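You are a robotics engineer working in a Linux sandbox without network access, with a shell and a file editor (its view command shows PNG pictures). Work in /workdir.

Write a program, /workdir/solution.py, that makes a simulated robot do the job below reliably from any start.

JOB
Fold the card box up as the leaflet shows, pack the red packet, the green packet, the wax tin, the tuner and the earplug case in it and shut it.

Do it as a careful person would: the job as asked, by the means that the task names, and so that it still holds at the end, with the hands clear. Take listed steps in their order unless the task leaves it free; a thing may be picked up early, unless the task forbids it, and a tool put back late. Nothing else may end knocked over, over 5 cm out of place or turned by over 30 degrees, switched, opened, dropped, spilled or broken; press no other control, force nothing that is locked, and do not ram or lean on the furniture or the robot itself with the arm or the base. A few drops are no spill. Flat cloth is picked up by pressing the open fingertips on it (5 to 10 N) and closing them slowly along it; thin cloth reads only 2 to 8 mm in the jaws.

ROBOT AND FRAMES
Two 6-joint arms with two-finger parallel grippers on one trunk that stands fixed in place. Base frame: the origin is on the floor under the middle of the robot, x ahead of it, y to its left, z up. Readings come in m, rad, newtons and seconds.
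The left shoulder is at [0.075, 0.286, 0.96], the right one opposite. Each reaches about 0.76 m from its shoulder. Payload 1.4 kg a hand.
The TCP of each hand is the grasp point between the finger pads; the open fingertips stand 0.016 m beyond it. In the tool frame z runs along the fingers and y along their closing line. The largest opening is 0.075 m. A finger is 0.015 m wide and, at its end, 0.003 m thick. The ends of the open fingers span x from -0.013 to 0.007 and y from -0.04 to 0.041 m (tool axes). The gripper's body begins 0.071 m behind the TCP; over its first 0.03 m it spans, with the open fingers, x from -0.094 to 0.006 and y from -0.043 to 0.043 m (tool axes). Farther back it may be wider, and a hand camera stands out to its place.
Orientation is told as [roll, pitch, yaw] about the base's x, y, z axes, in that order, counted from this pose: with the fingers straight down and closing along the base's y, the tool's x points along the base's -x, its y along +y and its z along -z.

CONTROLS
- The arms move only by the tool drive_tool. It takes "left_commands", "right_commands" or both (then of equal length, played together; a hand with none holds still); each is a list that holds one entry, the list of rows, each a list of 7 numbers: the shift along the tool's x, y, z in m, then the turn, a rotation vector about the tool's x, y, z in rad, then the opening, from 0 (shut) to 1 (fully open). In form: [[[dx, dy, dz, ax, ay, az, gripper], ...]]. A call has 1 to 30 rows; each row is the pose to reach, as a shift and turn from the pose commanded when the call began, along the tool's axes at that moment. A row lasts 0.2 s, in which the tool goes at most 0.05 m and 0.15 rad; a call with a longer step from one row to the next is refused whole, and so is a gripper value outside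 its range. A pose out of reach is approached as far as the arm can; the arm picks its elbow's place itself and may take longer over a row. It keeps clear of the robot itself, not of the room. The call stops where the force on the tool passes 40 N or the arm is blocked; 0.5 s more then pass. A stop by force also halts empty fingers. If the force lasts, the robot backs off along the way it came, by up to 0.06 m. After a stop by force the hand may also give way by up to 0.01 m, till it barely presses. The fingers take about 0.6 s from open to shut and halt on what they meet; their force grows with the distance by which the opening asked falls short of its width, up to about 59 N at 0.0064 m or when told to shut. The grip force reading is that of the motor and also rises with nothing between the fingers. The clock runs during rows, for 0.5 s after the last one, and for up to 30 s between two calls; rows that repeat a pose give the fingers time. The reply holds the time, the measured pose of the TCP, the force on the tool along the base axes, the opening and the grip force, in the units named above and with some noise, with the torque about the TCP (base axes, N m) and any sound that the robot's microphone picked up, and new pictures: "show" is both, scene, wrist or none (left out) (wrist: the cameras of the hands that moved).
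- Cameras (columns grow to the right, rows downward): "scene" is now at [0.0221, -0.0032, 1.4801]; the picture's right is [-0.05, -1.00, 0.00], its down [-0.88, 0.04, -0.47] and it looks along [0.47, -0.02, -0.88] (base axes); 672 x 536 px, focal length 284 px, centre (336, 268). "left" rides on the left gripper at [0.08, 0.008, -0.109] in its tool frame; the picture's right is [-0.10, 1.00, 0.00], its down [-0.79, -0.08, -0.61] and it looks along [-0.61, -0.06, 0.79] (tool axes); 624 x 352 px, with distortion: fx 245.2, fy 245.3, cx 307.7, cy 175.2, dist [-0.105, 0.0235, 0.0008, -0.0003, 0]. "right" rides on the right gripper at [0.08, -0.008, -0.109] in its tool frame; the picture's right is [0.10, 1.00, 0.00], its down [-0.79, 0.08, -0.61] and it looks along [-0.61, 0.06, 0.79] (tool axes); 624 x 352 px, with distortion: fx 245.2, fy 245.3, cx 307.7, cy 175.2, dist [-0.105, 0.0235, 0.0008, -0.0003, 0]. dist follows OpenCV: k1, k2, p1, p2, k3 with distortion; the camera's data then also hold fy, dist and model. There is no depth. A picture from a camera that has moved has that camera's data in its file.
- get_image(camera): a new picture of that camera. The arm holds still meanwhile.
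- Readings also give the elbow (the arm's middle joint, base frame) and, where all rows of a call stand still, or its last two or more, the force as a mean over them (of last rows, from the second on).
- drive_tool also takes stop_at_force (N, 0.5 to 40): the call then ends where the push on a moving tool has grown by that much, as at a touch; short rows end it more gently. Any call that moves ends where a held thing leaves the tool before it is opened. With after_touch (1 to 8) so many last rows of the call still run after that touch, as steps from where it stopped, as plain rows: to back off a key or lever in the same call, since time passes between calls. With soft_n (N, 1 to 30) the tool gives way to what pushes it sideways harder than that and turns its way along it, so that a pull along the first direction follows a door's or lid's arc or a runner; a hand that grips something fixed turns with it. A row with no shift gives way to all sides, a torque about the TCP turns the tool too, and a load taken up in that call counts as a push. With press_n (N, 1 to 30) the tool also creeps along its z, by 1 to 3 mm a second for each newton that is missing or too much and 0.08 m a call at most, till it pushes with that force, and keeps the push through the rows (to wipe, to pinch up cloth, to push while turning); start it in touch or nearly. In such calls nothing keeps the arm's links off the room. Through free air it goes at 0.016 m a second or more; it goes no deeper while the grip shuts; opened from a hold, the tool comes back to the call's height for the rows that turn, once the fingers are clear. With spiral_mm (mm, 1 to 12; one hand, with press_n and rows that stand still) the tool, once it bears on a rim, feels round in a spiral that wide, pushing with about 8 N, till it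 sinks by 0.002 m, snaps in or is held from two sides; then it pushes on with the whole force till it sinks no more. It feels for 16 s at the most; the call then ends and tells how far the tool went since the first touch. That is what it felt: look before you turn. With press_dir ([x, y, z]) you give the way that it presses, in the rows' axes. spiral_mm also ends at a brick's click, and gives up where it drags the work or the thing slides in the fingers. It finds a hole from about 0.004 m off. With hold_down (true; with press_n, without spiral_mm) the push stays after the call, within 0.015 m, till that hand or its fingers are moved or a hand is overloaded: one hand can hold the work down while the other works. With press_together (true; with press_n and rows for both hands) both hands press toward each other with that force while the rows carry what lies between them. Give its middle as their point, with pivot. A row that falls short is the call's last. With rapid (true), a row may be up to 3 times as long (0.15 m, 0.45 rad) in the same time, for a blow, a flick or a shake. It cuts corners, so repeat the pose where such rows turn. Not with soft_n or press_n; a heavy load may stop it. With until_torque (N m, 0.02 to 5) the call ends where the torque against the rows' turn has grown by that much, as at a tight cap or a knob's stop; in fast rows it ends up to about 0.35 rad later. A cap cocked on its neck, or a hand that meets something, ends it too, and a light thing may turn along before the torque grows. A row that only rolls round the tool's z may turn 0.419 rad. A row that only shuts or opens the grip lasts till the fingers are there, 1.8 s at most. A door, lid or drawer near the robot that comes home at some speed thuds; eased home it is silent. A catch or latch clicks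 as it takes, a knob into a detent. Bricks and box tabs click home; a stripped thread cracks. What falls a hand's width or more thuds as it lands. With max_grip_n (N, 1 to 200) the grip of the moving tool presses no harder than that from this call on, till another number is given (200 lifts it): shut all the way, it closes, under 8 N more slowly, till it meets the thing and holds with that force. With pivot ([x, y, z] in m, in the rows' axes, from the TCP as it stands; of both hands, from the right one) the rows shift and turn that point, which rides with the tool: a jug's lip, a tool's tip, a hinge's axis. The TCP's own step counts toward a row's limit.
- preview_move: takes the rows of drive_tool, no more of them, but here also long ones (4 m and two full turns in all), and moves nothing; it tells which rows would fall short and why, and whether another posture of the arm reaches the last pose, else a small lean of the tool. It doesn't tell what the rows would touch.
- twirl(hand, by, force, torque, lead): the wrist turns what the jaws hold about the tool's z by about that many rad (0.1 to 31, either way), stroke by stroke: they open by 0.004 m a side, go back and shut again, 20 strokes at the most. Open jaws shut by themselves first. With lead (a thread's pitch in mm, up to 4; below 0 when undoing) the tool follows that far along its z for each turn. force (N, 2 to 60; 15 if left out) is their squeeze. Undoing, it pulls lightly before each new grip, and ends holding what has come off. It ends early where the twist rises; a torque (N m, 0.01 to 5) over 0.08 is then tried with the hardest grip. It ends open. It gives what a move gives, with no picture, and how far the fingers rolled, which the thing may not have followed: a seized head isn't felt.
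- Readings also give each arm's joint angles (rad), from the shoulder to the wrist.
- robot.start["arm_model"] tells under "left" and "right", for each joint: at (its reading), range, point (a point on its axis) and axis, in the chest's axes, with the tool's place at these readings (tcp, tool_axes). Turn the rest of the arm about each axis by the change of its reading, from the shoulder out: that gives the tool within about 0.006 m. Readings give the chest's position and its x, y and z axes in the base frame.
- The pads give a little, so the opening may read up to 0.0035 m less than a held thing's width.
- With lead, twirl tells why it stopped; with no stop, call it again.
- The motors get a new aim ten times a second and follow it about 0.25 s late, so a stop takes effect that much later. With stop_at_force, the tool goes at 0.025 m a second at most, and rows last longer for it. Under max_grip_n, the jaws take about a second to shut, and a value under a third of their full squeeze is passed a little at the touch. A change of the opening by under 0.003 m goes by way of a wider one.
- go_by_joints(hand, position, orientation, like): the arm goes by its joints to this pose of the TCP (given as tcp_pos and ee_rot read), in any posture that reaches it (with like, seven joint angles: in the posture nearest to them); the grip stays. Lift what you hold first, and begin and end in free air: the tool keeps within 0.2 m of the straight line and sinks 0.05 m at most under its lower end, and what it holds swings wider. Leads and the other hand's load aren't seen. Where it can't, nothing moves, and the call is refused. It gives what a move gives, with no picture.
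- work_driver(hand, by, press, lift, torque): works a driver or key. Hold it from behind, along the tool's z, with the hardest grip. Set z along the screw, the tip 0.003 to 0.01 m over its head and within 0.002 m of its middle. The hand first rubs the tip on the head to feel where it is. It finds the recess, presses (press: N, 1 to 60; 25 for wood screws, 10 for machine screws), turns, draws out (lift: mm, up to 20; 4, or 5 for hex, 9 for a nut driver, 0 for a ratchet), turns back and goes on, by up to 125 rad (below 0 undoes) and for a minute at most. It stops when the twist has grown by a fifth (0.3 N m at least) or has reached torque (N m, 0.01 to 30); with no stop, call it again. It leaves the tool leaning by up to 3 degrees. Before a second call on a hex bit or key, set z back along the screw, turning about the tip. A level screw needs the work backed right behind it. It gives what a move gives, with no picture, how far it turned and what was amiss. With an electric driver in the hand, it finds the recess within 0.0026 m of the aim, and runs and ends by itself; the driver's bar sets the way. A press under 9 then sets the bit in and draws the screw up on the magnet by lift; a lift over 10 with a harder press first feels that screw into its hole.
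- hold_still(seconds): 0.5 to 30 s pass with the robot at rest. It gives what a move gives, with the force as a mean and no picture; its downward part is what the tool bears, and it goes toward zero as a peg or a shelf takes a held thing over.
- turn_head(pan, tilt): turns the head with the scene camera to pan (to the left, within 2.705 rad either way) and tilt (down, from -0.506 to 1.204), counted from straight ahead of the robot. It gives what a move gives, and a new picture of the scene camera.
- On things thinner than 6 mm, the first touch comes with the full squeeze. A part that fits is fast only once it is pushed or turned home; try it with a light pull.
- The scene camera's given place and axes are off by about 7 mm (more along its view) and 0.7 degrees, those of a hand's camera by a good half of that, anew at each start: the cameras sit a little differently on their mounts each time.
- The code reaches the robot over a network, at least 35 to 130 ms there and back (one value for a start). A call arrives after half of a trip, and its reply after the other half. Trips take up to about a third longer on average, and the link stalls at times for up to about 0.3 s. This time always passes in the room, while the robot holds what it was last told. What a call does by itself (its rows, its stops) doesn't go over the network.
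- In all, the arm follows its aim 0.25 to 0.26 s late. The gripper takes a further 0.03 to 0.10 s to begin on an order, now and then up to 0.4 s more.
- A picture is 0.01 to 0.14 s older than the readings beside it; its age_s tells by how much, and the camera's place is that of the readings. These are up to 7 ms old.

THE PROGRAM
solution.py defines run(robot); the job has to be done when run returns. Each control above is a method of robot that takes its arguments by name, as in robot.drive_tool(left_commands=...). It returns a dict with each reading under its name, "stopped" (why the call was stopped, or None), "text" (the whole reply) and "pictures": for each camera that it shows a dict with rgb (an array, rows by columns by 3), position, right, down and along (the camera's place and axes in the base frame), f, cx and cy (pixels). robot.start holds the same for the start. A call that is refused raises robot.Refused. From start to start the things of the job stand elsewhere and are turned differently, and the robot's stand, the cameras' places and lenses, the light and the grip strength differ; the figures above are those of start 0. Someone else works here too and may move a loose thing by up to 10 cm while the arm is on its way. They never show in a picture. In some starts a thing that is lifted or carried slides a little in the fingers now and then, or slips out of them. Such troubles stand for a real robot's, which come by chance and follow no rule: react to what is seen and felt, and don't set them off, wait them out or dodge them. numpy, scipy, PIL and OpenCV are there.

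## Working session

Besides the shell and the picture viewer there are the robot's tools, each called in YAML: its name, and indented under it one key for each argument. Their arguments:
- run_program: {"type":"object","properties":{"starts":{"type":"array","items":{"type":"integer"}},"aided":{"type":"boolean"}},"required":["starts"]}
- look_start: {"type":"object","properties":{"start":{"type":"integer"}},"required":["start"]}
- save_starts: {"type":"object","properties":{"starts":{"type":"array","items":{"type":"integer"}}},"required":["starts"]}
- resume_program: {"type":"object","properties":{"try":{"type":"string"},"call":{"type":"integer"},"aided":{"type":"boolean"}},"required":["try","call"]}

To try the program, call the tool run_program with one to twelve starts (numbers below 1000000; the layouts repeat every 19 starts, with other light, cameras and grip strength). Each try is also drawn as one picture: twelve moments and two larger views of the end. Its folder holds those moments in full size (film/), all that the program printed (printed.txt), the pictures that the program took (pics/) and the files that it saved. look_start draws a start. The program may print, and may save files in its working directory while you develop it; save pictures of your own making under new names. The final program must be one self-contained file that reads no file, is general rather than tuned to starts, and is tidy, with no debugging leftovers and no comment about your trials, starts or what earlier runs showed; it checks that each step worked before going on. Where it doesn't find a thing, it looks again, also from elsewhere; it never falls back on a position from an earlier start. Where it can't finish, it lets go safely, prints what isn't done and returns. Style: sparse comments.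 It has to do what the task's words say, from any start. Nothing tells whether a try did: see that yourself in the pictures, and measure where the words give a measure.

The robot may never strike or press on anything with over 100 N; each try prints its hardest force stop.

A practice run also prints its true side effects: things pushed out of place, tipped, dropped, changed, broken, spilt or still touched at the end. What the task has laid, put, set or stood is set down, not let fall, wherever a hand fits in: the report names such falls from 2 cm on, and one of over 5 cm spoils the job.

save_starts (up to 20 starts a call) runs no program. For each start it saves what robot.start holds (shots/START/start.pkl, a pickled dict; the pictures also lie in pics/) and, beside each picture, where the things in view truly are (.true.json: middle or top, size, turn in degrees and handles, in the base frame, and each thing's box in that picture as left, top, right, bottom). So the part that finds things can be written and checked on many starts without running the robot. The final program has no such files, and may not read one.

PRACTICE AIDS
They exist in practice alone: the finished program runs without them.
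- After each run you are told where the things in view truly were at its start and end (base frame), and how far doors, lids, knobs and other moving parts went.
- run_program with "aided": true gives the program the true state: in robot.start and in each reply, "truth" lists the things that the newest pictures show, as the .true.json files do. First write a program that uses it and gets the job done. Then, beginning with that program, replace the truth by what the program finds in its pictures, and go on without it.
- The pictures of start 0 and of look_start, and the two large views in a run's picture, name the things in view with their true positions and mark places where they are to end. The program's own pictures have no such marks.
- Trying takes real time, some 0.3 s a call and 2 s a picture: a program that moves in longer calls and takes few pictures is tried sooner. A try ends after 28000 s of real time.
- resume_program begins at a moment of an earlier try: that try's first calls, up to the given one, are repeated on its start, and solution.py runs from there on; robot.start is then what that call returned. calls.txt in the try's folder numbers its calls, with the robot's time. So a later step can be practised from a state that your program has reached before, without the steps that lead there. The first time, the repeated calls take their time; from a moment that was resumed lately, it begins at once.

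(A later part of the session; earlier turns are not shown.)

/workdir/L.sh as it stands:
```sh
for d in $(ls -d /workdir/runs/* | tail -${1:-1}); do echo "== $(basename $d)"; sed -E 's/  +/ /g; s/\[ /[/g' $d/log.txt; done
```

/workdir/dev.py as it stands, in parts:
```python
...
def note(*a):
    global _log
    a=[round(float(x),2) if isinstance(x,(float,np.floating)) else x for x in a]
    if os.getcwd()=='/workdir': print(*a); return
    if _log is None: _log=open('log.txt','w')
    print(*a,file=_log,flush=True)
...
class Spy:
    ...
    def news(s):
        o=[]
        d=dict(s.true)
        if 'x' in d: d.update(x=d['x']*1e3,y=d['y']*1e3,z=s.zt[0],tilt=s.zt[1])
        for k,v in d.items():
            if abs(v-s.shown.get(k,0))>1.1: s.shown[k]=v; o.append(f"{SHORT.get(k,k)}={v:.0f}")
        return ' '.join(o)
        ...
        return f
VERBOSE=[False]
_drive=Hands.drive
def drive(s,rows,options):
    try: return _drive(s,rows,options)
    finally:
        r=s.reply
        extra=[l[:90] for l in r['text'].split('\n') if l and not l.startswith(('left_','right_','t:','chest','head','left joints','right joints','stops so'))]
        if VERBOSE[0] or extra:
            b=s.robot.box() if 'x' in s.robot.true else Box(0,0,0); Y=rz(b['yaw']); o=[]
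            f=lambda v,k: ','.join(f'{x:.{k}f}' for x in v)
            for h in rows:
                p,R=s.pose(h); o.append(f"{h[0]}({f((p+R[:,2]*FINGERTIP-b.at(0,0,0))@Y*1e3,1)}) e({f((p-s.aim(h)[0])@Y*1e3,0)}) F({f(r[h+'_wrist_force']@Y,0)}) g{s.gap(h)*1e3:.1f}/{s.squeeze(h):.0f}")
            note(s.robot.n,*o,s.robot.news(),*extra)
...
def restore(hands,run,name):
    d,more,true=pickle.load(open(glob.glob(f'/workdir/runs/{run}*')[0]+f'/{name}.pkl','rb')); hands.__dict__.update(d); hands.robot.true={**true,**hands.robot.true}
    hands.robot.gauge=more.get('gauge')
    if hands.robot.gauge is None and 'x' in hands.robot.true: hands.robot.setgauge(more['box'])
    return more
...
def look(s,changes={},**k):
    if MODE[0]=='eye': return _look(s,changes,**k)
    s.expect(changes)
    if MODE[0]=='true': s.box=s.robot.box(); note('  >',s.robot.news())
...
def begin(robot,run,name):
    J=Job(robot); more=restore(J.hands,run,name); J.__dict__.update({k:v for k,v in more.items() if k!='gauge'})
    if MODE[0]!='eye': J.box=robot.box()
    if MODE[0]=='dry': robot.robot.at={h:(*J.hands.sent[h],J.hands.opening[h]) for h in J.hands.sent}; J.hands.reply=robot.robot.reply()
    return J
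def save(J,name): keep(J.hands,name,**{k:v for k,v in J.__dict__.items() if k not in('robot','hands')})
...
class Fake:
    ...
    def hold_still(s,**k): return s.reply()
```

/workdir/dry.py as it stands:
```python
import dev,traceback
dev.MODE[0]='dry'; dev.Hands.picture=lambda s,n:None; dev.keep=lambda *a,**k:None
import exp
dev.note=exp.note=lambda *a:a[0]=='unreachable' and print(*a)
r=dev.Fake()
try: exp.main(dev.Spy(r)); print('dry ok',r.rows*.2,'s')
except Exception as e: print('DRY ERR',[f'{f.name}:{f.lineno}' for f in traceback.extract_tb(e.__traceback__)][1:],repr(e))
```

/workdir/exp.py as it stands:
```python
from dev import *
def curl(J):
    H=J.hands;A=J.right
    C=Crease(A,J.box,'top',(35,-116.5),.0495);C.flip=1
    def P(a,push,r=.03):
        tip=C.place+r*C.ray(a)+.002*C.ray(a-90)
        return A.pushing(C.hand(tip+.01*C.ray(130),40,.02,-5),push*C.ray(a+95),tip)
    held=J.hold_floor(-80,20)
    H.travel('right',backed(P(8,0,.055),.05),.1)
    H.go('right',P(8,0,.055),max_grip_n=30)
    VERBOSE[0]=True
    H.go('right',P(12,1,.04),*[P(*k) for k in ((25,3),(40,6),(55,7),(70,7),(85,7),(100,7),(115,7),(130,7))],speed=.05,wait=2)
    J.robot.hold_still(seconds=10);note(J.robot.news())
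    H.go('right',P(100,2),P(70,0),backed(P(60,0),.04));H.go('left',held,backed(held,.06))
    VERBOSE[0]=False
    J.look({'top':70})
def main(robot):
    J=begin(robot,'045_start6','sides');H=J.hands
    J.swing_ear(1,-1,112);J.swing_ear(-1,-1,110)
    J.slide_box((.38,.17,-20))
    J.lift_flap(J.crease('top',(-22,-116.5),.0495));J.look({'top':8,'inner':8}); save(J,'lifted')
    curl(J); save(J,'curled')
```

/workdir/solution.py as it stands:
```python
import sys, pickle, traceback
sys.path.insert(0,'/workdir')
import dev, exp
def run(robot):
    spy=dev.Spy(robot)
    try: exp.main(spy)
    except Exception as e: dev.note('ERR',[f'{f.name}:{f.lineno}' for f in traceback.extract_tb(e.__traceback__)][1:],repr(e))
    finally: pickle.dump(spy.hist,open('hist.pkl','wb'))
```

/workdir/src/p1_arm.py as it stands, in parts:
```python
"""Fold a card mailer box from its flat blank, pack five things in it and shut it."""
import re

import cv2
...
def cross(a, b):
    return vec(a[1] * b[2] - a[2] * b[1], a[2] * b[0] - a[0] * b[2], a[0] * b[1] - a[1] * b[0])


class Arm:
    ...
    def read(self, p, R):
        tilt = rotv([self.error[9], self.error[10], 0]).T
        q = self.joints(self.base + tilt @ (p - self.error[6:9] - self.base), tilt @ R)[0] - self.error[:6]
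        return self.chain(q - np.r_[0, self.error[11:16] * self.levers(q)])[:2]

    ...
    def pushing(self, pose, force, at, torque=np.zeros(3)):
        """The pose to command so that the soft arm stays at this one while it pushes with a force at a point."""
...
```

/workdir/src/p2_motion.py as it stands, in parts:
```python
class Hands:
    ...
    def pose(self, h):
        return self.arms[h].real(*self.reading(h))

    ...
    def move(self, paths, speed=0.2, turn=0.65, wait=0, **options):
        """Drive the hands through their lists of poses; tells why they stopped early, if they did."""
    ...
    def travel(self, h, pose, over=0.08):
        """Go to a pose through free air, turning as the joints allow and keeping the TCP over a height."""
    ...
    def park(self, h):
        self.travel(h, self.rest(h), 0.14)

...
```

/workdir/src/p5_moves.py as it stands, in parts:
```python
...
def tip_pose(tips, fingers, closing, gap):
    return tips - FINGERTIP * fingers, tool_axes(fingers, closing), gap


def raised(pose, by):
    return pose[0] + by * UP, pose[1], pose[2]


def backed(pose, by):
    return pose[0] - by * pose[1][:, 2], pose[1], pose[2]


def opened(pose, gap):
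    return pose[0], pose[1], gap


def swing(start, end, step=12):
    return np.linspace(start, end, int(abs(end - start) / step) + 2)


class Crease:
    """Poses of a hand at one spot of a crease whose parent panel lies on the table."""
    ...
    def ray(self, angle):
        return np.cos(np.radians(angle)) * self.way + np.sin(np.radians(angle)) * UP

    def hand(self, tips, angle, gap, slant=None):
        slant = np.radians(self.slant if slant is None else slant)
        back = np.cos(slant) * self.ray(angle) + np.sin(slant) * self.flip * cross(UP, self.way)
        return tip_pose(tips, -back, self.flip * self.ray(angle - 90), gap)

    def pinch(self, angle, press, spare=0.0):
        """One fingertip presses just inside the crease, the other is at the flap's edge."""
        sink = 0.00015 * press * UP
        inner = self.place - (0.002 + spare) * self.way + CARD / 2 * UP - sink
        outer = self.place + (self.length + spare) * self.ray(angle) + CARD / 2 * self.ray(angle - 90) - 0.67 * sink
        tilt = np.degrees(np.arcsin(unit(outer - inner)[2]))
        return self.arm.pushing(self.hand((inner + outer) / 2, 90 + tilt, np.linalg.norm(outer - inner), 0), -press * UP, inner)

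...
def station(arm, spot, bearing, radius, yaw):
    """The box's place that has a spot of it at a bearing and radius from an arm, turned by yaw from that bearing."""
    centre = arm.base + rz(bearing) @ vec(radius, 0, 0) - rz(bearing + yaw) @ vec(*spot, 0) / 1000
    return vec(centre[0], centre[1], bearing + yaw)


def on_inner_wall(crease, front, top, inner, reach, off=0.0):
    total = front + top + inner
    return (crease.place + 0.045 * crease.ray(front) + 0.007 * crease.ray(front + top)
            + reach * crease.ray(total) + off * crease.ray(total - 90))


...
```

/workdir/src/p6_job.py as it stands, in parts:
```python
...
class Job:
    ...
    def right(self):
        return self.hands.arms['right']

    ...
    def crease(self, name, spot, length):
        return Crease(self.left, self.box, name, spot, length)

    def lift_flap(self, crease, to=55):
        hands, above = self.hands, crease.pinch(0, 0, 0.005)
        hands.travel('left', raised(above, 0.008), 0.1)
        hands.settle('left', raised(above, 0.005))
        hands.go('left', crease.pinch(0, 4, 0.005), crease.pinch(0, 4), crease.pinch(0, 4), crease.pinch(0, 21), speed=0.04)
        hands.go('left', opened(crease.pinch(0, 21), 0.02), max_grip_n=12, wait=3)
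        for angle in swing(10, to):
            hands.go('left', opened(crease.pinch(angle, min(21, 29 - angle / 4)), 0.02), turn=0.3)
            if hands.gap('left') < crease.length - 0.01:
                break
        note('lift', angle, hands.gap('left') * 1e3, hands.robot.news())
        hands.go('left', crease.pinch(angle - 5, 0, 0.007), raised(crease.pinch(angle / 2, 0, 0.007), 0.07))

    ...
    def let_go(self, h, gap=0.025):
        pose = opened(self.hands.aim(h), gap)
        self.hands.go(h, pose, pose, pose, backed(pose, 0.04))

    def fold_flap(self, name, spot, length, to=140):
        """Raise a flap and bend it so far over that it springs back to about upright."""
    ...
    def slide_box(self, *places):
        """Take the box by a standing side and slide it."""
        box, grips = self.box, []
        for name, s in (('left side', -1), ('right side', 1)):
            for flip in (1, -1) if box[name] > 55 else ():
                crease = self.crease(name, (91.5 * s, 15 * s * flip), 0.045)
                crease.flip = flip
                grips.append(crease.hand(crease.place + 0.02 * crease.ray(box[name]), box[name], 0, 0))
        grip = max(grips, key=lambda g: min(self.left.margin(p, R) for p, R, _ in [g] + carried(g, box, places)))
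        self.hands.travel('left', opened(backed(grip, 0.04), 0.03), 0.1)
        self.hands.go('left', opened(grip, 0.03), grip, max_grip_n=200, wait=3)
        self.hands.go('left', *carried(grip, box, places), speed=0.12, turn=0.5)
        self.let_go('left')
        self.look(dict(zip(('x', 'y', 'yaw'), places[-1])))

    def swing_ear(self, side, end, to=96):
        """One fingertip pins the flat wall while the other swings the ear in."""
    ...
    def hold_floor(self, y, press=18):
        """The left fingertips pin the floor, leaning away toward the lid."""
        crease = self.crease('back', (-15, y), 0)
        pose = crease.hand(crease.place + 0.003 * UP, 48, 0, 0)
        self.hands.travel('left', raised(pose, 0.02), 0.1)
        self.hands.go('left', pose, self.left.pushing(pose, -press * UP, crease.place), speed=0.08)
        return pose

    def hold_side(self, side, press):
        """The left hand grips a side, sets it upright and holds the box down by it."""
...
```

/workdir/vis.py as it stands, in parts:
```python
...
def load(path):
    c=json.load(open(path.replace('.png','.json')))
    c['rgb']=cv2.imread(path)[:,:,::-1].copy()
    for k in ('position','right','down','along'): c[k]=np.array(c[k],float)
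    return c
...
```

```bash
cd /workdir && python3 - <<'EOF'
s=open('exp.py').read()
s=s.replace("J.slide_box((.38,.17,-20))","J.slide_box(station(J.left,(-22,-116.5),-20,.3,8))")
s=s.replace("curl(J); save(J,'curled')","curl(J); save(J,'curled')\n    J.lift_flap(J.crease('front',(-18,-71.5),.047)); J.look({'front':22})\n    J.slide_box((.36,.16,-20)); save(J,'R')")
open('exp.py','w').write(s)
EOF
python3 dry.py
```

```text
NEAR 0.021 12 7 ['lift_flap:27']
NEAR 0.022 12 7 ['lift_flap:28']
NEAR -0.029 17 17 ['slide_box:88']
NEAR -0.017 17 17 ['slide_box:89', 'let_go:53']
dry ok 74.0 s
```

resume_program:
  try: "045_start6"
  call: 89
  aided: true

```text
start 6: the program ran to its end; ended at 393 s after 51 calls; force stops 0; side effects: none; picture: runs/062_start6/film.png
truly, at the start (base frame, m): card box middle [0.347, 0.179, 0.721], turned -74.0 degrees; red packet middle [0.553, -0.138, 0.734], turned -120.0 degrees; card box inside top [0.349, 0.179, 0.723], turned -74.0 degrees; green packet middle [0.509, -0.216, 0.734], turned -120.0 degrees; wax tin middle [0.494, -0.102, 0.734], turned -120.0 degrees; tuner middle [0.449, -0.18, 0.734], turned -120.0 degrees; earplug case middle [0.412, -0.108, 0.734], turned -120.0 degrees; card box right side middle [0.379, 0.069, 0.721], turned to 0.0 degrees (shut 90.0, open 0.0); card box back wall middle [0.438, 0.205, 0.721], turned to -0.0 degrees (shut 90.0, open 0.0); card box right back ear middle [0.469, 0.095, 0.721], turned to 0.0 degrees (shut 90.0, open 0.0); card box front wall middle [0.257, 0.152, 0.721], turned to -0.0 degrees (shut 90.0, open 0.0); card box right front ear middle [0.286, 0.042, 0.721], turned to -0.0 degrees (shut 90.0, open 0.0); card box wall top middle [0.232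, 0.145, 0.721], turned to -0.0 degrees (shut 90.0, open 0.0); card box left side middle [0.316, 0.288, 0.721], turned to 0.0 degrees (shut 90.0, open 0.0); card box inner wall middle [0.207, 0.138, 0.721], turned to 0.0 degrees (shut 90.0, open 0.0); card box lid middle [0.523, 0.229, 0.721], turned to 0.0 degrees (shut 90.0, open 0.0)
truly, at the end (base frame, m): card box middle [0.367, 0.158, 0.722], turned -18.0 degrees; red packet middle [0.553, -0.138, 0.734], turned -120.0 degrees; card box inside top [0.367, 0.16, 0.723], turned -18.0 degrees; wax tin middle [0.494, -0.102, 0.734], turned -120.0 degrees; card box right side middle [0.46, 0.127, 0.743], turned to 71.9 degrees (shut 90.0, open 0.0); card box right front ear middle [0.412, 0.061, 0.751], turned to 68.7 degrees (shut 90.0, open 0.0); card box front wall middle [0.337, 0.069, 0.727], turned to 12.9 degrees (shut 90.0, open 0.0); card box wall top middle [0.329, 0.046, 0.733], turned to 6.3 degrees (shut 90.0, open 0.0); card box left front ear middle [0.276, 0.11, 0.751], turned to 76.7 degrees (shut 90.0, open 0.0); card box inner wall middle [0.322, 0.023, 0.741], turned to -0.3 degrees (shut 90.0, open 0.0); card box right back ear middle [0.49, 0.216, 0.743], turned to -0.8 degrees (shut 90.0, open 0.0); card box left side middle [0.274, 0.189, 0.743], turned to 73.4 degrees (shut 90.0, open 0.0); card box back wall middle [0.396, 0.248, 0.722], turned to -0.1 degrees (shut 90.0, open 0.0); card box left back ear middle [0.303, 0.278, 0.743], turned to -0.8 degrees (shut 90.0, open 0.0); card box right lid wing middle [0.524, 0.302, 0.722], turned to 0.1 degrees (shut 90.0, open 0.0); card box lid middle [0.425, 0.332, 0.722], turned to 0.1 degrees (shut 90.0, open 0.0)
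truly, parts that move: card box right side turns from 90 (shut) to 0 (open) degrees: 0 at the start, 0 to 82.6 on the way, 71.9 at the end; card box back wall turns from 90 (shut) to 0 (open) degrees: -0 at the start, -1.5 to 0.1 on the way, -0.1 at the end; card box right back ear turns from 90 (shut) to 0 (open) degrees: 0 at the start, -0.9 to 0 on the way, -0.8 at the end; card box front wall turns from 90 (shut) to 0 (open) degrees: -0 at the start, -0.3 to 82.9 on the way, 12.9 at the end; card box right front ear turns from 90 (shut) to 0 (open) degrees: -0 at the start, -1 to 116.7 on the way, 68.7 at the end; card box wall top turns from 90 (shut) to 0 (open) degrees: -0 at the start, -0 to 30.5 on the way, 6.3 at the end; card box left side turns from 90 (shut) to 0 (open) degrees: 0 at the start, 0 to 81.5 on the way, 73.4 at the end; card box inner wall turns from 90 (shut) to 0 (open) degrees: 0 at the start, -13 to 28.8 on the way, -0.3 at the end
```

```bash
cd /workdir && sh L.sh
```

```text
== 062_start6
swung x=355 y=172 yaw=10 rs=80 rfe=117 ls=81
 > y=174 rfe=69
swung x=357 y=172 yaw=7 top=1 ls=74 lfe=130
 > y=174 lfe=77
 > x=378 y=286 yaw=-11 rs=79
lift 55.0 44.4 top=30 inner=29
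 > y=288 top=9 inner=9
KEEP lifted 27
33 r(37.7,-77.7,73.8) e(21,20,56) F(-1,-8,12) g20.7/8 x=373 y=292 yaw=-7 rs=72 front=82 rfe=87 top=3 inner=-13 lfe=87

35 r(38.2,-106.5,61.9) e(0,0,0) F(-0,-0,-3) g19.5/0 x=375 front=51 rfe=73 top=11 inner=-1 lfe=77 stopped in row 3 (right hand): the held thing left the tool; the commanded pose is now the
36 r(21.8,-159.8,63.2) e(2,4,3) F(1,4,-4) g19.5/0 front=40 rfe=69
37 l(-16.5,-39.9,40.1) e(-0,1,-9) F(-0,-1,-1) g0.0/37 
 > 
KEEP curled 37
lift 10.0 24.1 back=-1 front=1 top=6 z=2
 > x=373 y=304 back=-0 front=13
 > x=367 y=158 yaw=-18
KEEP R 51
```

```bash
cd /workdir && python3 - <<'EOF'
s=open('exp.py').read()
i=s.index("def main")
s=s[:i].replace("J.hold_floor(-80,20)","J.hold_floor(-104,20)").replace("(35,-116.5)","(50,-116.5)")+'''def main(robot):
    J=begin(robot,'062_start6','lifted');H=J.hands
    curl(J); H.park('right'); save(J,'curled')
    J.lift_flap(J.crease('front',(-18,-71.5),.047)); J.look({'front':22})
    J.slide_box((.36,.16,-20)); save(J,'R')
'''
open('exp.py','w').write(s)
EOF
python3 dry.py
```

```text
dry ok 38.800000000000004 s
```

resume_program:
  try: "062_start6"
  call: 116
  aided: true

```text
start 6: the program ran to its end; ended at 401 s after 25 calls; force stops 0; side effects: none; picture: runs/063_start6/film.png
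truly, at the start (base frame, m): card box middle [0.347, 0.179, 0.721], turned -74.0 degrees; red packet middle [0.553, -0.138, 0.734], turned -120.0 degrees; card box inside top [0.349, 0.179, 0.723], turned -74.0 degrees; green packet middle [0.509, -0.216, 0.734], turned -120.0 degrees; wax tin middle [0.494, -0.102, 0.734], turned -120.0 degrees; tuner middle [0.449, -0.18, 0.734], turned -120.0 degrees; earplug case middle [0.412, -0.108, 0.734], turned -120.0 degrees; card box right side middle [0.379, 0.069, 0.721], turned to 0.0 degrees (shut 90.0, open 0.0); card box back wall middle [0.438, 0.205, 0.721], turned to -0.0 degrees (shut 90.0, open 0.0); card box right back ear middle [0.469, 0.095, 0.721], turned to 0.0 degrees (shut 90.0, open 0.0); card box front wall middle [0.257, 0.152, 0.721], turned to -0.0 degrees (shut 90.0, open 0.0); card box right front ear middle [0.286, 0.042, 0.721], turned to -0.0 degrees (shut 90.0, open 0.0); card box wall top middle [0.232, 0.145, 0.721], turned to -0.0 degrees (shut 90.0, open 0.0); card box left side middle [0.316, 0.288, 0.721], turned to 0.0 degrees (shut 90.0, open 0.0); card box inner wall middle [0.207, 0.138, 0.721], turned to 0.0 degrees (shut 90.0, open 0.0); card box lid middle [0.523, 0.229, 0.721], turned to 0.0 degrees (shut 90.0, open 0.0)
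truly, at the end (base frame, m): card box middle [0.362, 0.149, 0.722], turned -19.0 degrees; red packet middle [0.553, -0.138, 0.734], turned -120.0 degrees; card box inside top [0.363, 0.151, 0.723], turned -19.0 degrees; green packet middle [0.509, -0.216, 0.734], turned -120.0 degrees; wax tin middle [0.494, -0.102, 0.734], turned -120.0 degrees; tuner middle [0.449, -0.18, 0.734], turned -120.0 degrees; earplug case middle [0.412, -0.108, 0.734], turned -120.0 degrees; card box right side middle [0.453, 0.118, 0.744], turned to 79.4 degrees (shut 90.0, open 0.0); card box right front ear middle [0.402, 0.052, 0.749], turned to 68.7 degrees (shut 90.0, open 0.0); card box right back ear middle [0.484, 0.207, 0.744], turned to -0.8 degrees (shut 90.0, open 0.0); card box front wall middle [0.332, 0.06, 0.722], turned to 0.2 degrees (shut 90.0, open 0.0); card box wall top middle [0.323, 0.036, 0.723], turned to 18.4 degrees (shut 90.0, open 0.0); card box back wall middle [0.393, 0.239, 0.722], turned to -0.3 degrees (shut 90.0, open 0.0); card box inner wall middle [0.316, 0.014, 0.733], turned to 7.1 degrees (shut 90.0, open 0.0); card box left front ear middle [0.271, 0.102, 0.751], turned to 76.6 degrees (shut 90.0, open 0.0); card box left side middle [0.27, 0.181, 0.743], turned to 73.4 degrees (shut 90.0, open 0.0)
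truly, parts that move: card box right side turns from 90 (shut) to 0 (open) degrees: 0 at the start, 0 to 82.6 on the way, 79.4 at the end; card box back wall turns from 90 (shut) to 0 (open) degrees: -0 at the start, -0.4 to 0.1 on the way, -0.3 at the end; card box right back ear turns from 90 (shut) to 0 (open) degrees: 0 at the start, -0.9 to 0 on the way, -0.8 at the end; card box front wall turns from 90 (shut) to 0 (open) degrees: -0 at the start, -1.4 to 0.5 on the way, 0.2 at the end; card box right front ear turns from 90 (shut) to 0 (open) degrees: -0 at the start, -1 to 116.7 on the way, 68.7 at the end; card box wall top turns from 90 (shut) to 0 (open) degrees: -0 at the start, -0 to 113.9 on the way, 18.4 at the end; card box left side turns from 90 (shut) to 0 (open) degrees: 0 at the start, 0 to 81.5 on the way, 73.4 at the end; card box inner wall turns from 90 (shut) to 0 (open) degrees: 0 at the start, 0 to 28.8 on the way, 7.1 at the end
```

```bash
cd /workdir && sh L.sh
```

```text
== 063_start6
6 r(51.8,-90.9,35.1) e(19,2,19) F(0,-4,4) g19.6/0 x=377 y=287 yaw=-11 rs=79 rfe=79 top=113 ls=73 inner=21 lfe=79

8 r(45.9,-155.9,54.7) e(-0,1,-5) F(0,2,-2) g20.0/0 rfe=69 top=67 inner=11 lfe=77
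9 l(-15.4,-65.5,47.5) e(0,-3,-2) F(-0,-2,-2) g0.2/39 
 > 
KEEP curled 11
lift 10.0 30.0 x=375 y=280 top=18 inner=7
 > 
 > x=362 y=149 yaw=-19
KEEP R 25
```

```bash
cd /workdir && python3 - <<'EOF'
s=open('src/p5_moves.py').read()
s=s.replace("inner = self.place - (0.002 + spare) * self.way","inner = self.place - (0.002 + min(spare, 0.005)) * self.way")
open('src/p5_moves.py','w').write(s)
s=open('src/p6_job.py').read()
s=s.replace("""    def lift_flap(self, crease, to=55):
        hands, above = self.hands, crease.pinch(0, 0, 0.005)
        hands.travel('left', raised(above, 0.008), 0.1)
""","""    def lift_flap(self, crease, to=55, spare=0.005):
        hands, above = self.hands, crease.pinch(0, 0, 0.005)
        hands.travel('left', raised(crease.pinch(0, 0, spare), 0.008), 0.1)
""")
open('src/p6_job.py','w').write(s)
EOF
cp exp.py old/exp_curl.py; cat > exp.py <<'EOF'
from dev import *
def roll(self):
    hands, box = self.hands, self.box
    crease = Crease(self.right, box, 'front', (30, -71.5), 0.045)
    crease.flip = 1
    def raising(front, push):
        tip = crease.place + 0.038 * crease.ray(front) + 0.002 * crease.ray(front - 90)
        return self.right.pushing(crease.hand(tip + 0.035 * crease.ray(130), 40, 0.07, -5), push * crease.ray(front + 95), tip)
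    def rolling(front, top, inner, reach, angle):
        tip, across, out = on_inner_wall(crease, front, top, inner, reach, 0.0015), crease.ray(angle - 90), crease.ray(front - 90)
        gap = (CARD / 2 - (tip - crease.place) @ out) / (across @ out)
        return crease.hand(tip + gap / 2 * across, angle, gap, -18)
    held = self.hold_floor(35)
    hands.travel('right', backed(raising(12, 0), 0.06), 0.1)
    hands.go('right', raising(12, 0), max_grip_n=200)
    VERBOSE[0]=True
    hands.go('right', *[raising(*k) for k in ((25, 2.5), (40, 5), (55, 6), (70, 7), (85, 8), (91, 9))], speed=0.06)
    inward = -crease.way
    def lean(pose, push, press,**k):
        hands.go('right', self.right.pushing(pose, push * inward - press * UP, pose[0]), speed=0.06,**k)
    lean(rolling(90, 65, 12, 0.03, 50), 7, 2)
    lean(rolling(90, 80, 15, 0.03, 58), 6, 6)
    VERBOSE[0]=False
    hands.go('left', held)
    hands.go('left', self.hold_side(-1, 0)); note('ls',self.robot.news())
    self.let_go('left'); note('ls',self.robot.news())
    held = self.hold_side(1, 8); note('rs',self.robot.news())
    VERBOSE[0]=True
    for k in ((90, 90, 30, 0.03, 76), (90, 90, 45, 0.03, 84), (90, 90, 60, 0.032, 90), (90, 90, 75, 0.034, 90)):
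        lean(rolling(*k), 3, 6)
    lean(opened(rolling(90,90,90,.034,90),0),2,5,wait=5)
    hands.move({'right':[opened(rolling(90,90,90,.034,90),0)],'left':[held]})
    self.let_go('left'); self.let_go('right',.06)
def main(robot):
    J=begin(robot,'063_start6','curled');H=J.hands
    J.lift_flap(J.crease('front',(-18,-71.5),.047),spare=.02); J.look({'front':22})
    J.slide_box((.36,.16,-20)); save(J,'R')
    roll(J); save(J,'rolled')
EOF
python3 dry.py
```

```text
NEAR 0.028 17 17 []
dry ok 46.400000000000006 s
```

resume_program:
  try: "063_start6"
  call: 127
  aided: true

```text
start 6: the program ran to its end; ended at 456 s after 45 calls; force stops 0; side effects: none; picture: runs/064_start6/film.png
truly, at the start (base frame, m): card box middle [0.347, 0.179, 0.721], turned -74.0 degrees; red packet middle [0.553, -0.138, 0.734], turned -120.0 degrees; card box inside top [0.349, 0.179, 0.723], turned -74.0 degrees; green packet middle [0.509, -0.216, 0.734], turned -120.0 degrees; wax tin middle [0.494, -0.102, 0.734], turned -120.0 degrees; tuner middle [0.449, -0.18, 0.734], turned -120.0 degrees; earplug case middle [0.412, -0.108, 0.734], turned -120.0 degrees; card box right side middle [0.379, 0.069, 0.721], turned to 0.0 degrees (shut 90.0, open 0.0); card box back wall middle [0.438, 0.205, 0.721], turned to -0.0 degrees (shut 90.0, open 0.0); card box right back ear middle [0.469, 0.095, 0.721], turned to 0.0 degrees (shut 90.0, open 0.0); card box front wall middle [0.257, 0.152, 0.721], turned to -0.0 degrees (shut 90.0, open 0.0); card box right front ear middle [0.286, 0.042, 0.721], turned to -0.0 degrees (shut 90.0, open 0.0); card box wall top middle [0.232, 0.145, 0.721], turned to -0.0 degrees (shut 90.0, open 0.0); card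 box left side middle [0.316, 0.288, 0.721], turned to 0.0 degrees (shut 90.0, open 0.0); card box inner wall middle [0.207, 0.138, 0.721], turned to 0.0 degrees (shut 90.0, open 0.0); card box lid middle [0.523, 0.229, 0.721], turned to 0.0 degrees (shut 90.0, open 0.0)
truly, at the end (base frame, m): card box middle [0.365, 0.158, 0.722], turned -21.0 degrees; red packet middle [0.553, -0.138, 0.734], turned -120.0 degrees; card box inside top [0.366, 0.16, 0.723], turned -21.0 degrees; green packet middle [0.509, -0.216, 0.734], turned -120.0 degrees; tuner middle [0.449, -0.18, 0.734], turned -120.0 degrees; earplug case middle [0.412, -0.108, 0.734], turned -120.0 degrees; card box inner wall middle [0.337, 0.086, 0.771], turned to 39.4 degrees (shut 90.0, open 0.0); card box wall top middle [0.329, 0.066, 0.759], turned to 67.5 degrees (shut 90.0, open 0.0); card box front wall middle [0.333, 0.078, 0.739], turned to 49.8 degrees (shut 90.0, open 0.0); card box right back ear middle [0.488, 0.211, 0.744], turned to -0.7 degrees (shut 90.0, open 0.0); card box right front ear middle [0.401, 0.066, 0.748], turned to 80.5 degrees (shut 90.0, open 0.0); card box right side middle [0.453, 0.124, 0.744], turned to 82.0 degrees (shut 90.0, open 0.0); card box left front ear middle [0.276, 0.115, 0.748], turned to 80.7 degrees (shut 90.0, open 0.0); card box back wall middle [0.399, 0.246, 0.721], turned to -0.0 degrees (shut 90.0, open 0.0); card box right lid wing middle [0.53, 0.293, 0.722], turned to 0.8 degrees (shut 90.0, open 0.0); card box left side middle [0.277, 0.193, 0.744], turned to 82.3 degrees (shut 90.0, open 0.0)
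truly, parts that move: card box right side turns from 90 (shut) to 0 (open) degrees: 0 at the start, 0 to 91.9 on the way, 82 at the end; card box back wall turns from 90 (shut) to 0 (open) degrees: -0 at the start, -0.6 to 1 on the way, -0 at the end; card box right back ear turns from 90 (shut) to 0 (open) degrees: 0 at the start, -0.7 to 0 on the way, -0.7 at the end; card box front wall turns from 90 (shut) to 0 (open) degrees: -0 at the start, -0.2 to 94.4 on the way, 49.8 at the end; card box right front ear turns from 90 (shut) to 0 (open) degrees: -0 at the start, -0 to 80.5 on the way, 80.5 at the end; card box wall top turns from 90 (shut) to 0 (open) degrees: -0 at the start, -0 to 113.9 on the way, 67.5 at the end; card box left side turns from 90 (shut) to 0 (open) degrees: 0 at the start, 0 to 92 on the way, 82.3 at the end; card box inner wall turns from 90 (shut) to 0 (open) degrees: 0 at the start, 0 to 68.9 on the way, 39.4 at the end
```

```bash
cd /workdir && sh L.sh
```

```text
== 064_start6
lift 55.0 41.9 x=377 y=287 yaw=-11 rs=77 front=53 rfe=69 top=90 ls=73 inner=7 lfe=90
 > x=375 y=289 front=24 top=67 inner=10 lfe=77
 > x=362 y=149 yaw=-20
KEEP R 18
24 r(31.7,-50.2,67.7) e(12,-37,-45) F(-1,-10,1) g69.9/2 rs=74 front=87 top=54 lfe=103
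25 r(30.8,-52.4,51.1) e(12,-24,-10) F(1,-9,3) g48.1/2 rs=77 front=94 ls=77 lfe=113
26 r(29.0,-52.7,44.9) e(15,-7,19) F(-1,-10,8) g45.5/0 rs=81 top=60 ls=81 inner=17 lfe=116
ls x=364 y=163 yaw=-18 rs=84 front=89 top=69 ls=92 inner=15 lfe=90
ls y=169 rs=85 front=82 top=77 ls=86
rs x=367 y=172 yaw=-21 rs=92
36 r(26.9,-59.9,35.8) e(4,18,25) F(0,-4,6) g36.3/1 front=84 top=91 ls=90 inner=22
37 r(27.9,-58.8,35.7) e(0,0,0) F(0,-5,3) g33.6/1 front=86 inner=29 stopped in row 1 (right hand): the held thing left the tool; the commanded pose is now the
38 r(27.4,-59.6,33.4) e(5,17,27) F(0,4,5) g31.4/4 inner=32
39 r(28.8,-60.7,33.3) e(0,0,0) F(-1,6,0) g24.4/6 front=89 top=98 inner=39 stopped in row 1 (right hand): the held thing left the tool; the commanded pose is now the
40 r(29.0,-60.9,29.3) e(6,16,28) F(-0,-4,7) g26.0/3 
41 r(29.8,-64.6,24.4) e(7,16,29) F(-1,-6,7) g18.4/9 inner=60
42 r(29.5,-65.5,24.4) e(4,23,28) F(-3,2,7) g16.3/50 top=93 inner=67
43 r(30.8,-67.5,26.2) e(-3,22,14) F(-0,6,1) g16.2/49 l(92.2,37.7,28.6) e(0,2,3) F(-1,0,3) g2.5/51 
44 l(87.9,48.9,56.6) e(-3,-4,-5) F(1,1,-2) g25.4/0 top=92 inner=69
45 r(20.2,-82.2,40.6) e(1,-5,-10) F(1,1,-1) g60.3/0 x=365 y=158 rs=82 front=50 top=68 ls=82 inner=39 lfe=81
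KEEP rolled 45
```

```bash
cd /workdir && python3 - <<'EOF'
s=open('dev.py').read()
s=s.replace("""    finally:
        r=s.reply
""","""    finally:
        r=s.reply
        if JOB: STATES[s.robot.n]=pickle.dumps(({k:v for k,v in s.__dict__.items() if k not in('robot','reply','arms')},{**{k:v for k,v in JOB[0].__dict__.items() if k not in('robot','hands')},'gauge':s.robot.gauge},s.robot.true)); STATES['arms']=s.arms
""")
s=s.replace("VERBOSE=[False]\n","VERBOSE=[False]; JOB=[]; STATES={}\n")
s=s.replace("""    d,more,true=pickle.load(open(glob.glob(f'/workdir/runs/{run}*')[0]+f'/{name}.pkl','rb'));""","""    folder=glob.glob(f'/workdir/runs/{run}*')[0]
    if isinstance(name,int): S=pickle.load(open(folder+'/states.pkl','rb')); d,more,true=pickle.loads(S[name]); d['arms']=S['arms']
    else: d,more,true=pickle.load(open(folder+f'/{name}.pkl','rb'))
   """)
s=s.replace("    J=Job(robot); more=","    J=Job(robot); JOB[:]=[J]; more=")
open('dev.py','w').write(s)
s=open('solution.py').read()
s=s.replace("pickle.dump(spy.hist,open('hist.pkl','wb'))","pickle.dump(spy.hist,open('hist.pkl','wb')); pickle.dump(dev.STATES,open('states.pkl','wb'))")
open('solution.py','w').write(s)
s=open('exp.py').read()
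i=s.index("    for k in ((90, 90, 30")
s=s[:i]+'''    for k in ((90, 90, 30, 0.03, 76), (90, 90, 60, 0.032, 88)):
        lean(rolling(*k), 2, 4)
    P=lambda z,g,sl=-18,a=88:crease.hand(crease.place+z*UP-(g/2-.0015)*crease.way,a,g,sl)
    lean(P(.006,.034),2,4,wait=3)
    lean(P(.006,.034),2,0)
    lean(opened(P(.006,.012),0),1,0,wait=5)
    for sl in (-8,-22,-8,-18): lean(opened(P(.007,.01,sl),0),1,0)
    lean(opened(P(.007,.01),0),1,0,max_grip_n=10,wait=5)
    hands.move({'right':[opened(P(.007,.01),0)],'left':[held]})
    self.let_go('left'); self.let_go('right',.04)
def main(robot):
    J=begin(robot,'064_start6','R');H=J.hands
    roll(J); save(J,'rolled')
'''
open('exp.py','w').write(s)
EOF
python3 dry.py
```

```text
dry ok 35.2 s
```

resume_program:
  try: "064_start6"
  call: 145
  aided: true

```text
start 6: the program ran to its end; ended at 462 s after 31 calls; force stops 0; side effects: none; picture: runs/065_start6/film.png
truly, at the start (base frame, m): card box middle [0.347, 0.179, 0.721], turned -74.0 degrees; red packet middle [0.553, -0.138, 0.734], turned -120.0 degrees; card box inside top [0.349, 0.179, 0.723], turned -74.0 degrees; green packet middle [0.509, -0.216, 0.734], turned -120.0 degrees; wax tin middle [0.494, -0.102, 0.734], turned -120.0 degrees; tuner middle [0.449, -0.18, 0.734], turned -120.0 degrees; earplug case middle [0.412, -0.108, 0.734], turned -120.0 degrees; card box right side middle [0.379, 0.069, 0.721], turned to 0.0 degrees (shut 90.0, open 0.0); card box back wall middle [0.438, 0.205, 0.721], turned to -0.0 degrees (shut 90.0, open 0.0); card box right back ear middle [0.469, 0.095, 0.721], turned to 0.0 degrees (shut 90.0, open 0.0); card box front wall middle [0.257, 0.152, 0.721], turned to -0.0 degrees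 (shut 90.0, open 0.0); card box right front ear middle [0.286, 0.042, 0.721], turned to -0.0 degrees (shut 90.0, open 0.0); card box wall top middle [0.232, 0.145, 0.721], turned to -0.0 degrees (shut 90.0, open 0.0); card box left side middle [0.316, 0.288, 0.721], turned to 0.0 degrees (shut 90.0, open 0.0); card box inner wall middle [0.207, 0.138, 0.721], turned to 0.0 degrees (shut 90.0, open 0.0); card box lid middle [0.523, 0.229, 0.721], turned to 0.0 degrees (shut 90.0, open 0.0)
truly, at the end (base frame, m): card box middle [0.363, 0.158, 0.722], turned -19.0 degrees; red packet middle [0.553, -0.138, 0.734], turned -120.0 degrees; card box inside top [0.364, 0.159, 0.723], turned -19.0 degrees; green packet middle [0.509, -0.216, 0.734], turned -120.0 degrees; wax tin middle [0.494, -0.102, 0.734], turned -120.0 degrees; tuner middle [0.449, -0.18, 0.734], turned -120.0 degrees; earplug case middle [0.412, -0.108, 0.734], turned -120.0 degrees; card box wall top middle [0.34, 0.093, 0.767], turned to 81.0 degrees (shut 90.0, open 0.0); card box front wall middle [0.339, 0.09, 0.744], turned to 89.4 degrees (shut 90.0, open 0.0); card box inner wall middle [0.342, 0.096, 0.745], turned to 98.0 degrees (shut 90.0, open 0.0); card box right back ear middle [0.48, 0.215, 0.744], turned to -0.6 degrees (shut 90.0, open 0.0); card box right side middle [0.449, 0.127, 0.744], turned to 90.8 degrees (shut 90.0, open 0.0); card box left front ear middle [0.281, 0.114, 0.744], turned to 89.6 degrees (shut 90.0, open 0.0); card box back wall middle [0.394, 0.246, 0.722], turned to -0.1 degrees (shut 90.0, open 0.0); card box left side middle [0.276, 0.188, 0.744], turned to 89.3 degrees (shut 90.0, open 0.0); card box right lid wing middle [0.523, 0.298, 0.722], turned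 to 0.3 degrees (shut 90.0, open 0.0)
truly, parts that move: card box right side turns from 90 (shut) to 0 (open) degrees: 0 at the start, 0 to 92 on the way, 90.8 at the end; card box back wall turns from 90 (shut) to 0 (open) degrees: -0 at the start, -1.6 to 0.8 on the way, -0.1 at the end; card box right back ear turns from 90 (shut) to 0 (open) degrees: 0 at the start, -0.8 to 0 on the way, -0.6 at the end; card box front wall turns from 90 (shut) to 0 (open) degrees: -0 at the start, -0 to 94.1 on the way, 89.4 at the end; card box right front ear turns from 90 (shut) to 0 (open) degrees: -0 at the start, -0 to 115.5 on the way, 89.6 at the end; card box wall top turns from 90 (shut) to 0 (open) degrees: -0 at the start, -0 to 97.9 on the way, 81 at the end; card box left side turns from 90 (shut) to 0 (open) degrees: 0 at the start, 0 to 92 on the way, 89.3 at the end; card box inner wall turns from 90 (shut) to 0 (open) degrees: 0 at the start, 0 to 109.8 on the way, 98 at the end
```

```bash
cd /workdir && sh L.sh
```

```text
== 065_start6
6 r(32.2,-50.8,67.7) e(12,-37,-45) F(-0,-10,4) g70.2/2 x=362 y=150 yaw=-20 rs=74 front=88 rfe=104 top=54 ls=74 inner=10 lfe=104
7 r(31.1,-52.4,50.1) e(13,-24,-11) F(1,-8,3) g48.2/2 rs=78 front=94 rfe=113 ls=78 lfe=113
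8 r(29.3,-52.6,44.6) e(15,-7,19) F(-1,-11,10) g45.4/0 rs=81 rfe=116 top=60 ls=81 inner=18 lfe=116
ls x=366 y=164 yaw=-18 rs=83 front=86 rfe=103 top=70 ls=92 inner=15 lfe=90
ls y=167 front=83 rfe=98 top=75 ls=86
rs y=170 yaw=-21 rs=92 rfe=89
18 r(29.0,-61.4,37.3) e(3,14,21) F(1,-3,5) g36.1/1 top=91 ls=90 inner=21
19 r(31.4,-62.1,36.5) e(0,0,0) F(-1,-1,1) g28.4/2 x=368 front=86 top=86 inner=43 stopped in row 2 (right hand): the held thing left the tool; the commanded pose is now the
20 r(29.2,-61.1,26.5) e(3,16,20) F(-1,5,4) g26.4/3 front=88 top=98 inner=44
21 r(29.2,-57.0,13.6) e(4,16,18) F(-0,3,2) g33.4/1 inner=47
22 r(30.6,-57.0,14.8) e(-1,7,2) F(0,-3,1) g33.9/1 
23 r(31.0,-66.9,14.7) e(-1,14,5) F(-1,3,0) g14.3/45 top=74 inner=96
24 r(30.5,-68.3,15.5) e(3,10,4) F(-1,-1,0) g10.8/50 y=165 yaw=-18 front=90 top=70 inner=107 z=2 tilt=2
25 r(28.8,-67.3,14.8) e(0,7,4) F(4,9,2) g9.4/51 x=366 y=161 yaw=-20 inner=110 z=0 tilt=0
26 r(32.2,-68.9,17.9) e(1,3,7) F(-3,-0,2) g8.6/51 x=363 y=159 yaw=-18 top=72 inner=108 z=8 tilt=4
27 r(29.7,-68.3,14.0) e(0,4,3) F(2,-0,1) g9.0/51 inner=109 z=0 tilt=1
28 r(29.2,-68.5,14.3) e(-1,5,3) F(-0,2,2) g9.6/14 y=161
29 r(30.3,-68.7,13.9) e(0,10,5) F(-0,-1,3) g9.7/14 l(93.5,40.9,29.5) e(0,-4,4) F(0,-1,3) g2.1/51 
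30 l(90.7,61.2,57.2) e(-2,-2,-4) F(1,-2,-2) g25.1/0 y=159 rs=91 back=-2 top=77 inner=104 z=4 tilt=3
31 r(17.7,-81.3,39.9) e(-0,-3,-6) F(0,-1,-1) g40.2/0 back=-0 top=81 inner=98 z=0 tilt=0 heard: click, click
KEEP rolled 31
```

```bash
cd /workdir && cp exp.py old/exp_roll.py && python3 - <<'EOF'
s=open('src/p6_job.py').read()
i=s.index("        for name, s in (('left side', -1), ('right side', 1)):"); j=s.index("        grip = max(grips")
s=s[:i]+"""        for name, s in (('left side', -1), ('right side', 1)):
            for flip, y in itertools.product((1, -1), (-20, 15, 50)) if box[name] > 55 else ():
                crease = self.crease(name, (91.5 * s, y), 0.045)
                crease.flip = flip
                grips.append(crease.hand(crease.place + 0.02 * crease.ray(box[name]), box[name], 0, 0))
"""+s[j:]
open('src/p6_job.py','w').write(s)
s=open('src/p1_arm.py').read().replace("import re\n","import itertools\nimport re\n");open('src/p1_arm.py','w').write(s)
EOF
cat > exp.py <<'EOF'
from dev import *
def main(robot):
    J=begin(robot,'065_start6','rolled');H=J.hands
    H.park('right')
    J.slide_box(station(J.left,(-20,249.5),12,.27,0))
    J.swing_ear(1,1,112);J.swing_ear(-1,1,110); save(J,'ears')
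    J.fold_flap('flap',(-20,249.5),.0375,120); save(J,'tuck')
    J.slide_box(station(J.left,(86.5,195),2,.28,90))
    J.fold_flap('right wing',(86.5,195),.038,150); save(J,'rw')
    J.slide_box(station(J.left,(-86.5,195),-22,.28,90))
    J.fold_flap('left wing',(-86.5,195),.038,150); save(J,'lw')
EOF
python3 dry.py
```

```text
unreachable (4, 6, array([303.9, 206.8, 754. ]), array([  9.9,  23.8, 136.1,  27.3,  86.5, 115.6]))
DRY ERR ['main:6', 'swing_ear:105', 'travel:97', 'go:81', 'move:49'] Trouble('the left hand cannot reach')
```

```bash
cd /workdir && cat > exp.py <<'EOF'
from dev import *
def main(robot):
    J=begin(robot,'065_start6','rolled');H=J.hands
    H.park('right')
    J.slide_box((.31,.19,-35))
    J.swing_ear(1,1,112);J.swing_ear(-1,1,110); save(J,'ears')
    J.slide_box(station(J.left,(-20,249.5),12,.27,0))
    J.fold_flap('flap',(-20,249.5),.0375,120); save(J,'tuck')
    J.slide_box(station(J.left,(86.5,195),2,.28,90))
    J.fold_flap('right wing',(86.5,195),.038,150); save(J,'rw')
    J.slide_box(station(J.left,(-86.5,195),-22,.28,90))
    J.fold_flap('left wing',(-86.5,195),.038,150); save(J,'lw')
EOF
python3 dry.py
```

```text
unreachable (22, 26, array([296. , 293.3, 724. ]), array([ -8.2,  30.1, 137.1,  25.3,  89.8, 116.4]))
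DRY ERR ['main:6', 'swing_ear:106', 'go:81', 'move:49'] Trouble('the left hand cannot reach')
```

```bash
cd /workdir && cat > exp.py <<'EOF'
from dev import *
def hold_front(J):
    H=J.hands;C=Crease(J.right,J.box,'front',(10,-68),.045);C.flip=1
    g=C.hand(C.place+.024*UP,90,0,-10)
    H.travel('right',opened(backed(g,.04),.035),.1);H.go('right',opened(g,.035),g,max_grip_n=25,wait=3)
def twist(J,s,to=146,hold=25):
    H=J.hands;b=J.box
    def P(a,gap=0):
        d=rz(b['yaw']+s*a)@vec(0,1,0)
        return tip_pose(b.at(91.5*s,68.5,25)+.037*d,-UP,s*cross(d,UP),gap)
    H.travel('left',backed(P(0,.03),.04),.1);H.go('left',P(0,.03),P(0),max_grip_n=30,wait=3)
    H.go('left',*[P(a) for a in swing(0,to)],wait=2);note('tw',J.robot.news())
    for _ in range(hold//25): J.robot.hold_still(seconds=25)
    H.go('left',*[P(a) for a in swing(to,100)]);J.let_go('left',.03);J.look({})
def main(robot):
    J=begin(robot,'065_start6','rolled');H=J.hands
    hold_front(J);twist(J,1);twist(J,-1,146,75);J.let_go('right',.035)
    H.park('right'); save(J,'ears')
    J.slide_box(station(J.left,(-20,249.5),12,.27,0))
    J.fold_flap('flap',(-20,249.5),.0375,120); save(J,'tuck')
    J.slide_box(station(J.left,(86.5,195),2,.28,90))
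    J.fold_flap('right wing',(86.5,195),.038,150); save(J,'rw')
    J.slide_box(station(J.left,(-86.5,195),-22,.28,90))
    J.fold_flap('left wing',(-86.5,195),.038,150); save(J,'lw')
EOF
python3 dry.py
```

```text
NEAR 0.003 17 17 []
NEAR 0.021 17 19 []
NEAR 0.004 17 19 ['let_go:53']
NEAR -0.033 17 19 []
NEAR -0.007 17 19 []
NEAR -0.046 20 19 []
NEAR 0.002 20 19 []
NEAR -0.001 11 19 ['let_go:53']
NEAR 0.009 20 19 ['let_go:53']
ROOM left 0.003 [303.4 407.5 789.6] ['fold_flap:63', 'take_flap:44']
ROOM left -0.004 [306.4 384.8 736.1] ['fold_flap:63', 'take_flap:45']
ROOM left 0.002 [306.4 384.6 738.8] ['fold_flap:63', 'take_flap:47']
ROOM left 0.002 [321.6 348.8 762.8] ['fold_flap:66']
ROOM left -0.002 [301.3 410.6 771.6] ['fold_flap:71', 'let_go:53']
ROOM left -0.002 [304.3 403.9 796.6] ['fold_flap:63', 'take_flap:44']
ROOM left -0.0 [310.6 372.7 734.7] ['fold_flap:63', 'take_flap:45']
ROOM left -0.0 [288.5 112.3 789.4] ['fold_flap:63', 'take_flap:44']
ROOM left -0.022 [294.5 135.1 735.6] ['fold_flap:63', 'take_flap:45']
ROOM left -0.014 [294.6 135.3 738.5] ['fold_flap:63', 'take_flap:47']
ROOM left -0.014 [316.4 164.9 763.2] ['fold_flap:66']
ROOM left -0.008 [297.6 137.6 743.9] ['fold_flap:70']
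ROOM left -0.019 [286.  110.2 771.5] ['fold_flap:71', 'let_go:53']
ROOM left -0.006 [290.  115.8 796.5] ['fold_flap:63', 'take_flap:44']
ROOM left -0.017 [300.6 146.1 733.9] ['fold_flap:63', 'take_flap:45']
ROOM left -0.006 [300.6 146.1 733.9] ['fold_flap:63', 'take_flap:47']
ROOM left -0.006 [324.  203.7 728.8] ['fold_flap:66']
dry ok 145.8 s
```

```bash
cd /workdir && python3 - <<'EOF'
s=open('exp.py').read()
i=s.index("def hold_front");j=s.index("def twist")
s=s[:i]+'''def hold_front(J):
    H=J.hands;C=Crease(J.right,J.box,'front',(10,0),0);C.flip=1
    g=C.hand(C.place+.003*UP,47,0,0)
    H.travel('right',backed(g,.08),.1);H.go('right',g,J.right.pushing(g,-8*UP,C.place),max_grip_n=25,speed=.08)
    return g
'''+s[j:]
s=s.replace("hold_front(J);twist","g=hold_front(J);twist").replace("J.let_go('right',.035)","H.park('left');H.go('right',g,backed(g,.09))")
s=s.replace("12,.27,0","10,.29,0").replace("2,.28,90","2,.3,90").replace("-22,.28,90","-20,.31,90")
open('exp.py','w').write(s)
EOF
python3 dry.py
```

```text
NEAR 0.019 17 19 []
NEAR -0.013 13 19 []
ROOM left -0.003 [313.6 128.2 736. ] ['fold_flap:63', 'take_flap:45']
ROOM left -0.0 [305.1 103.4 771.8] ['fold_flap:71', 'let_go:53']
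ROOM left 0.002 [319.7 139.2 734.3] ['fold_flap:63', 'take_flap:45']
dry ok 153.20000000000002 s
```

```bash
cd /workdir && sed -i "s/(10,0),0);C.flip=1/(45,0),0);C.flip=1/; s/47,0,0)/46,0,12)/" exp.py && python3 dry.py
```

```text
NEAR 0.002 17 19 []
NEAR 0.022 10 13 []
ROOM left -0.003 [313.6 128.2 736. ] ['fold_flap:63', 'take_flap:45']
ROOM left -0.0 [305.1 103.4 771.8] ['fold_flap:71', 'let_go:53']
ROOM left 0.002 [319.7 139.2 734.3] ['fold_flap:63', 'take_flap:45']
dry ok 152.8 s
```

```bash
cd /workdir && cp exp.py old/exp_twist.py && cat > exp.py <<'EOF'
from dev import *
def main(robot):
    J=begin(robot,'065_start6','rolled');H=J.hands
    H.park('right');J.slide_box((.31,.17,-68))
    J.swing_ear(1,1,126);J.swing_ear(-1,1,126); save(J,'ears')
    J.slide_box(station(J.left,(-20,249.5),10,.29,0))
    J.fold_flap('flap',(-20,249.5),.0375,120); save(J,'tuck')
    J.slide_box(station(J.left,(86.5,195),2,.3,90))
    J.fold_flap('right wing',(86.5,195),.038,150); save(J,'rw')
    J.slide_box(station(J.left,(-86.5,195),-20,.32,90))
    J.fold_flap('left wing',(-86.5,195),.038,150); save(J,'lw')
EOF
python3 dry.py
```

```text
dry ok 146.0 s
```

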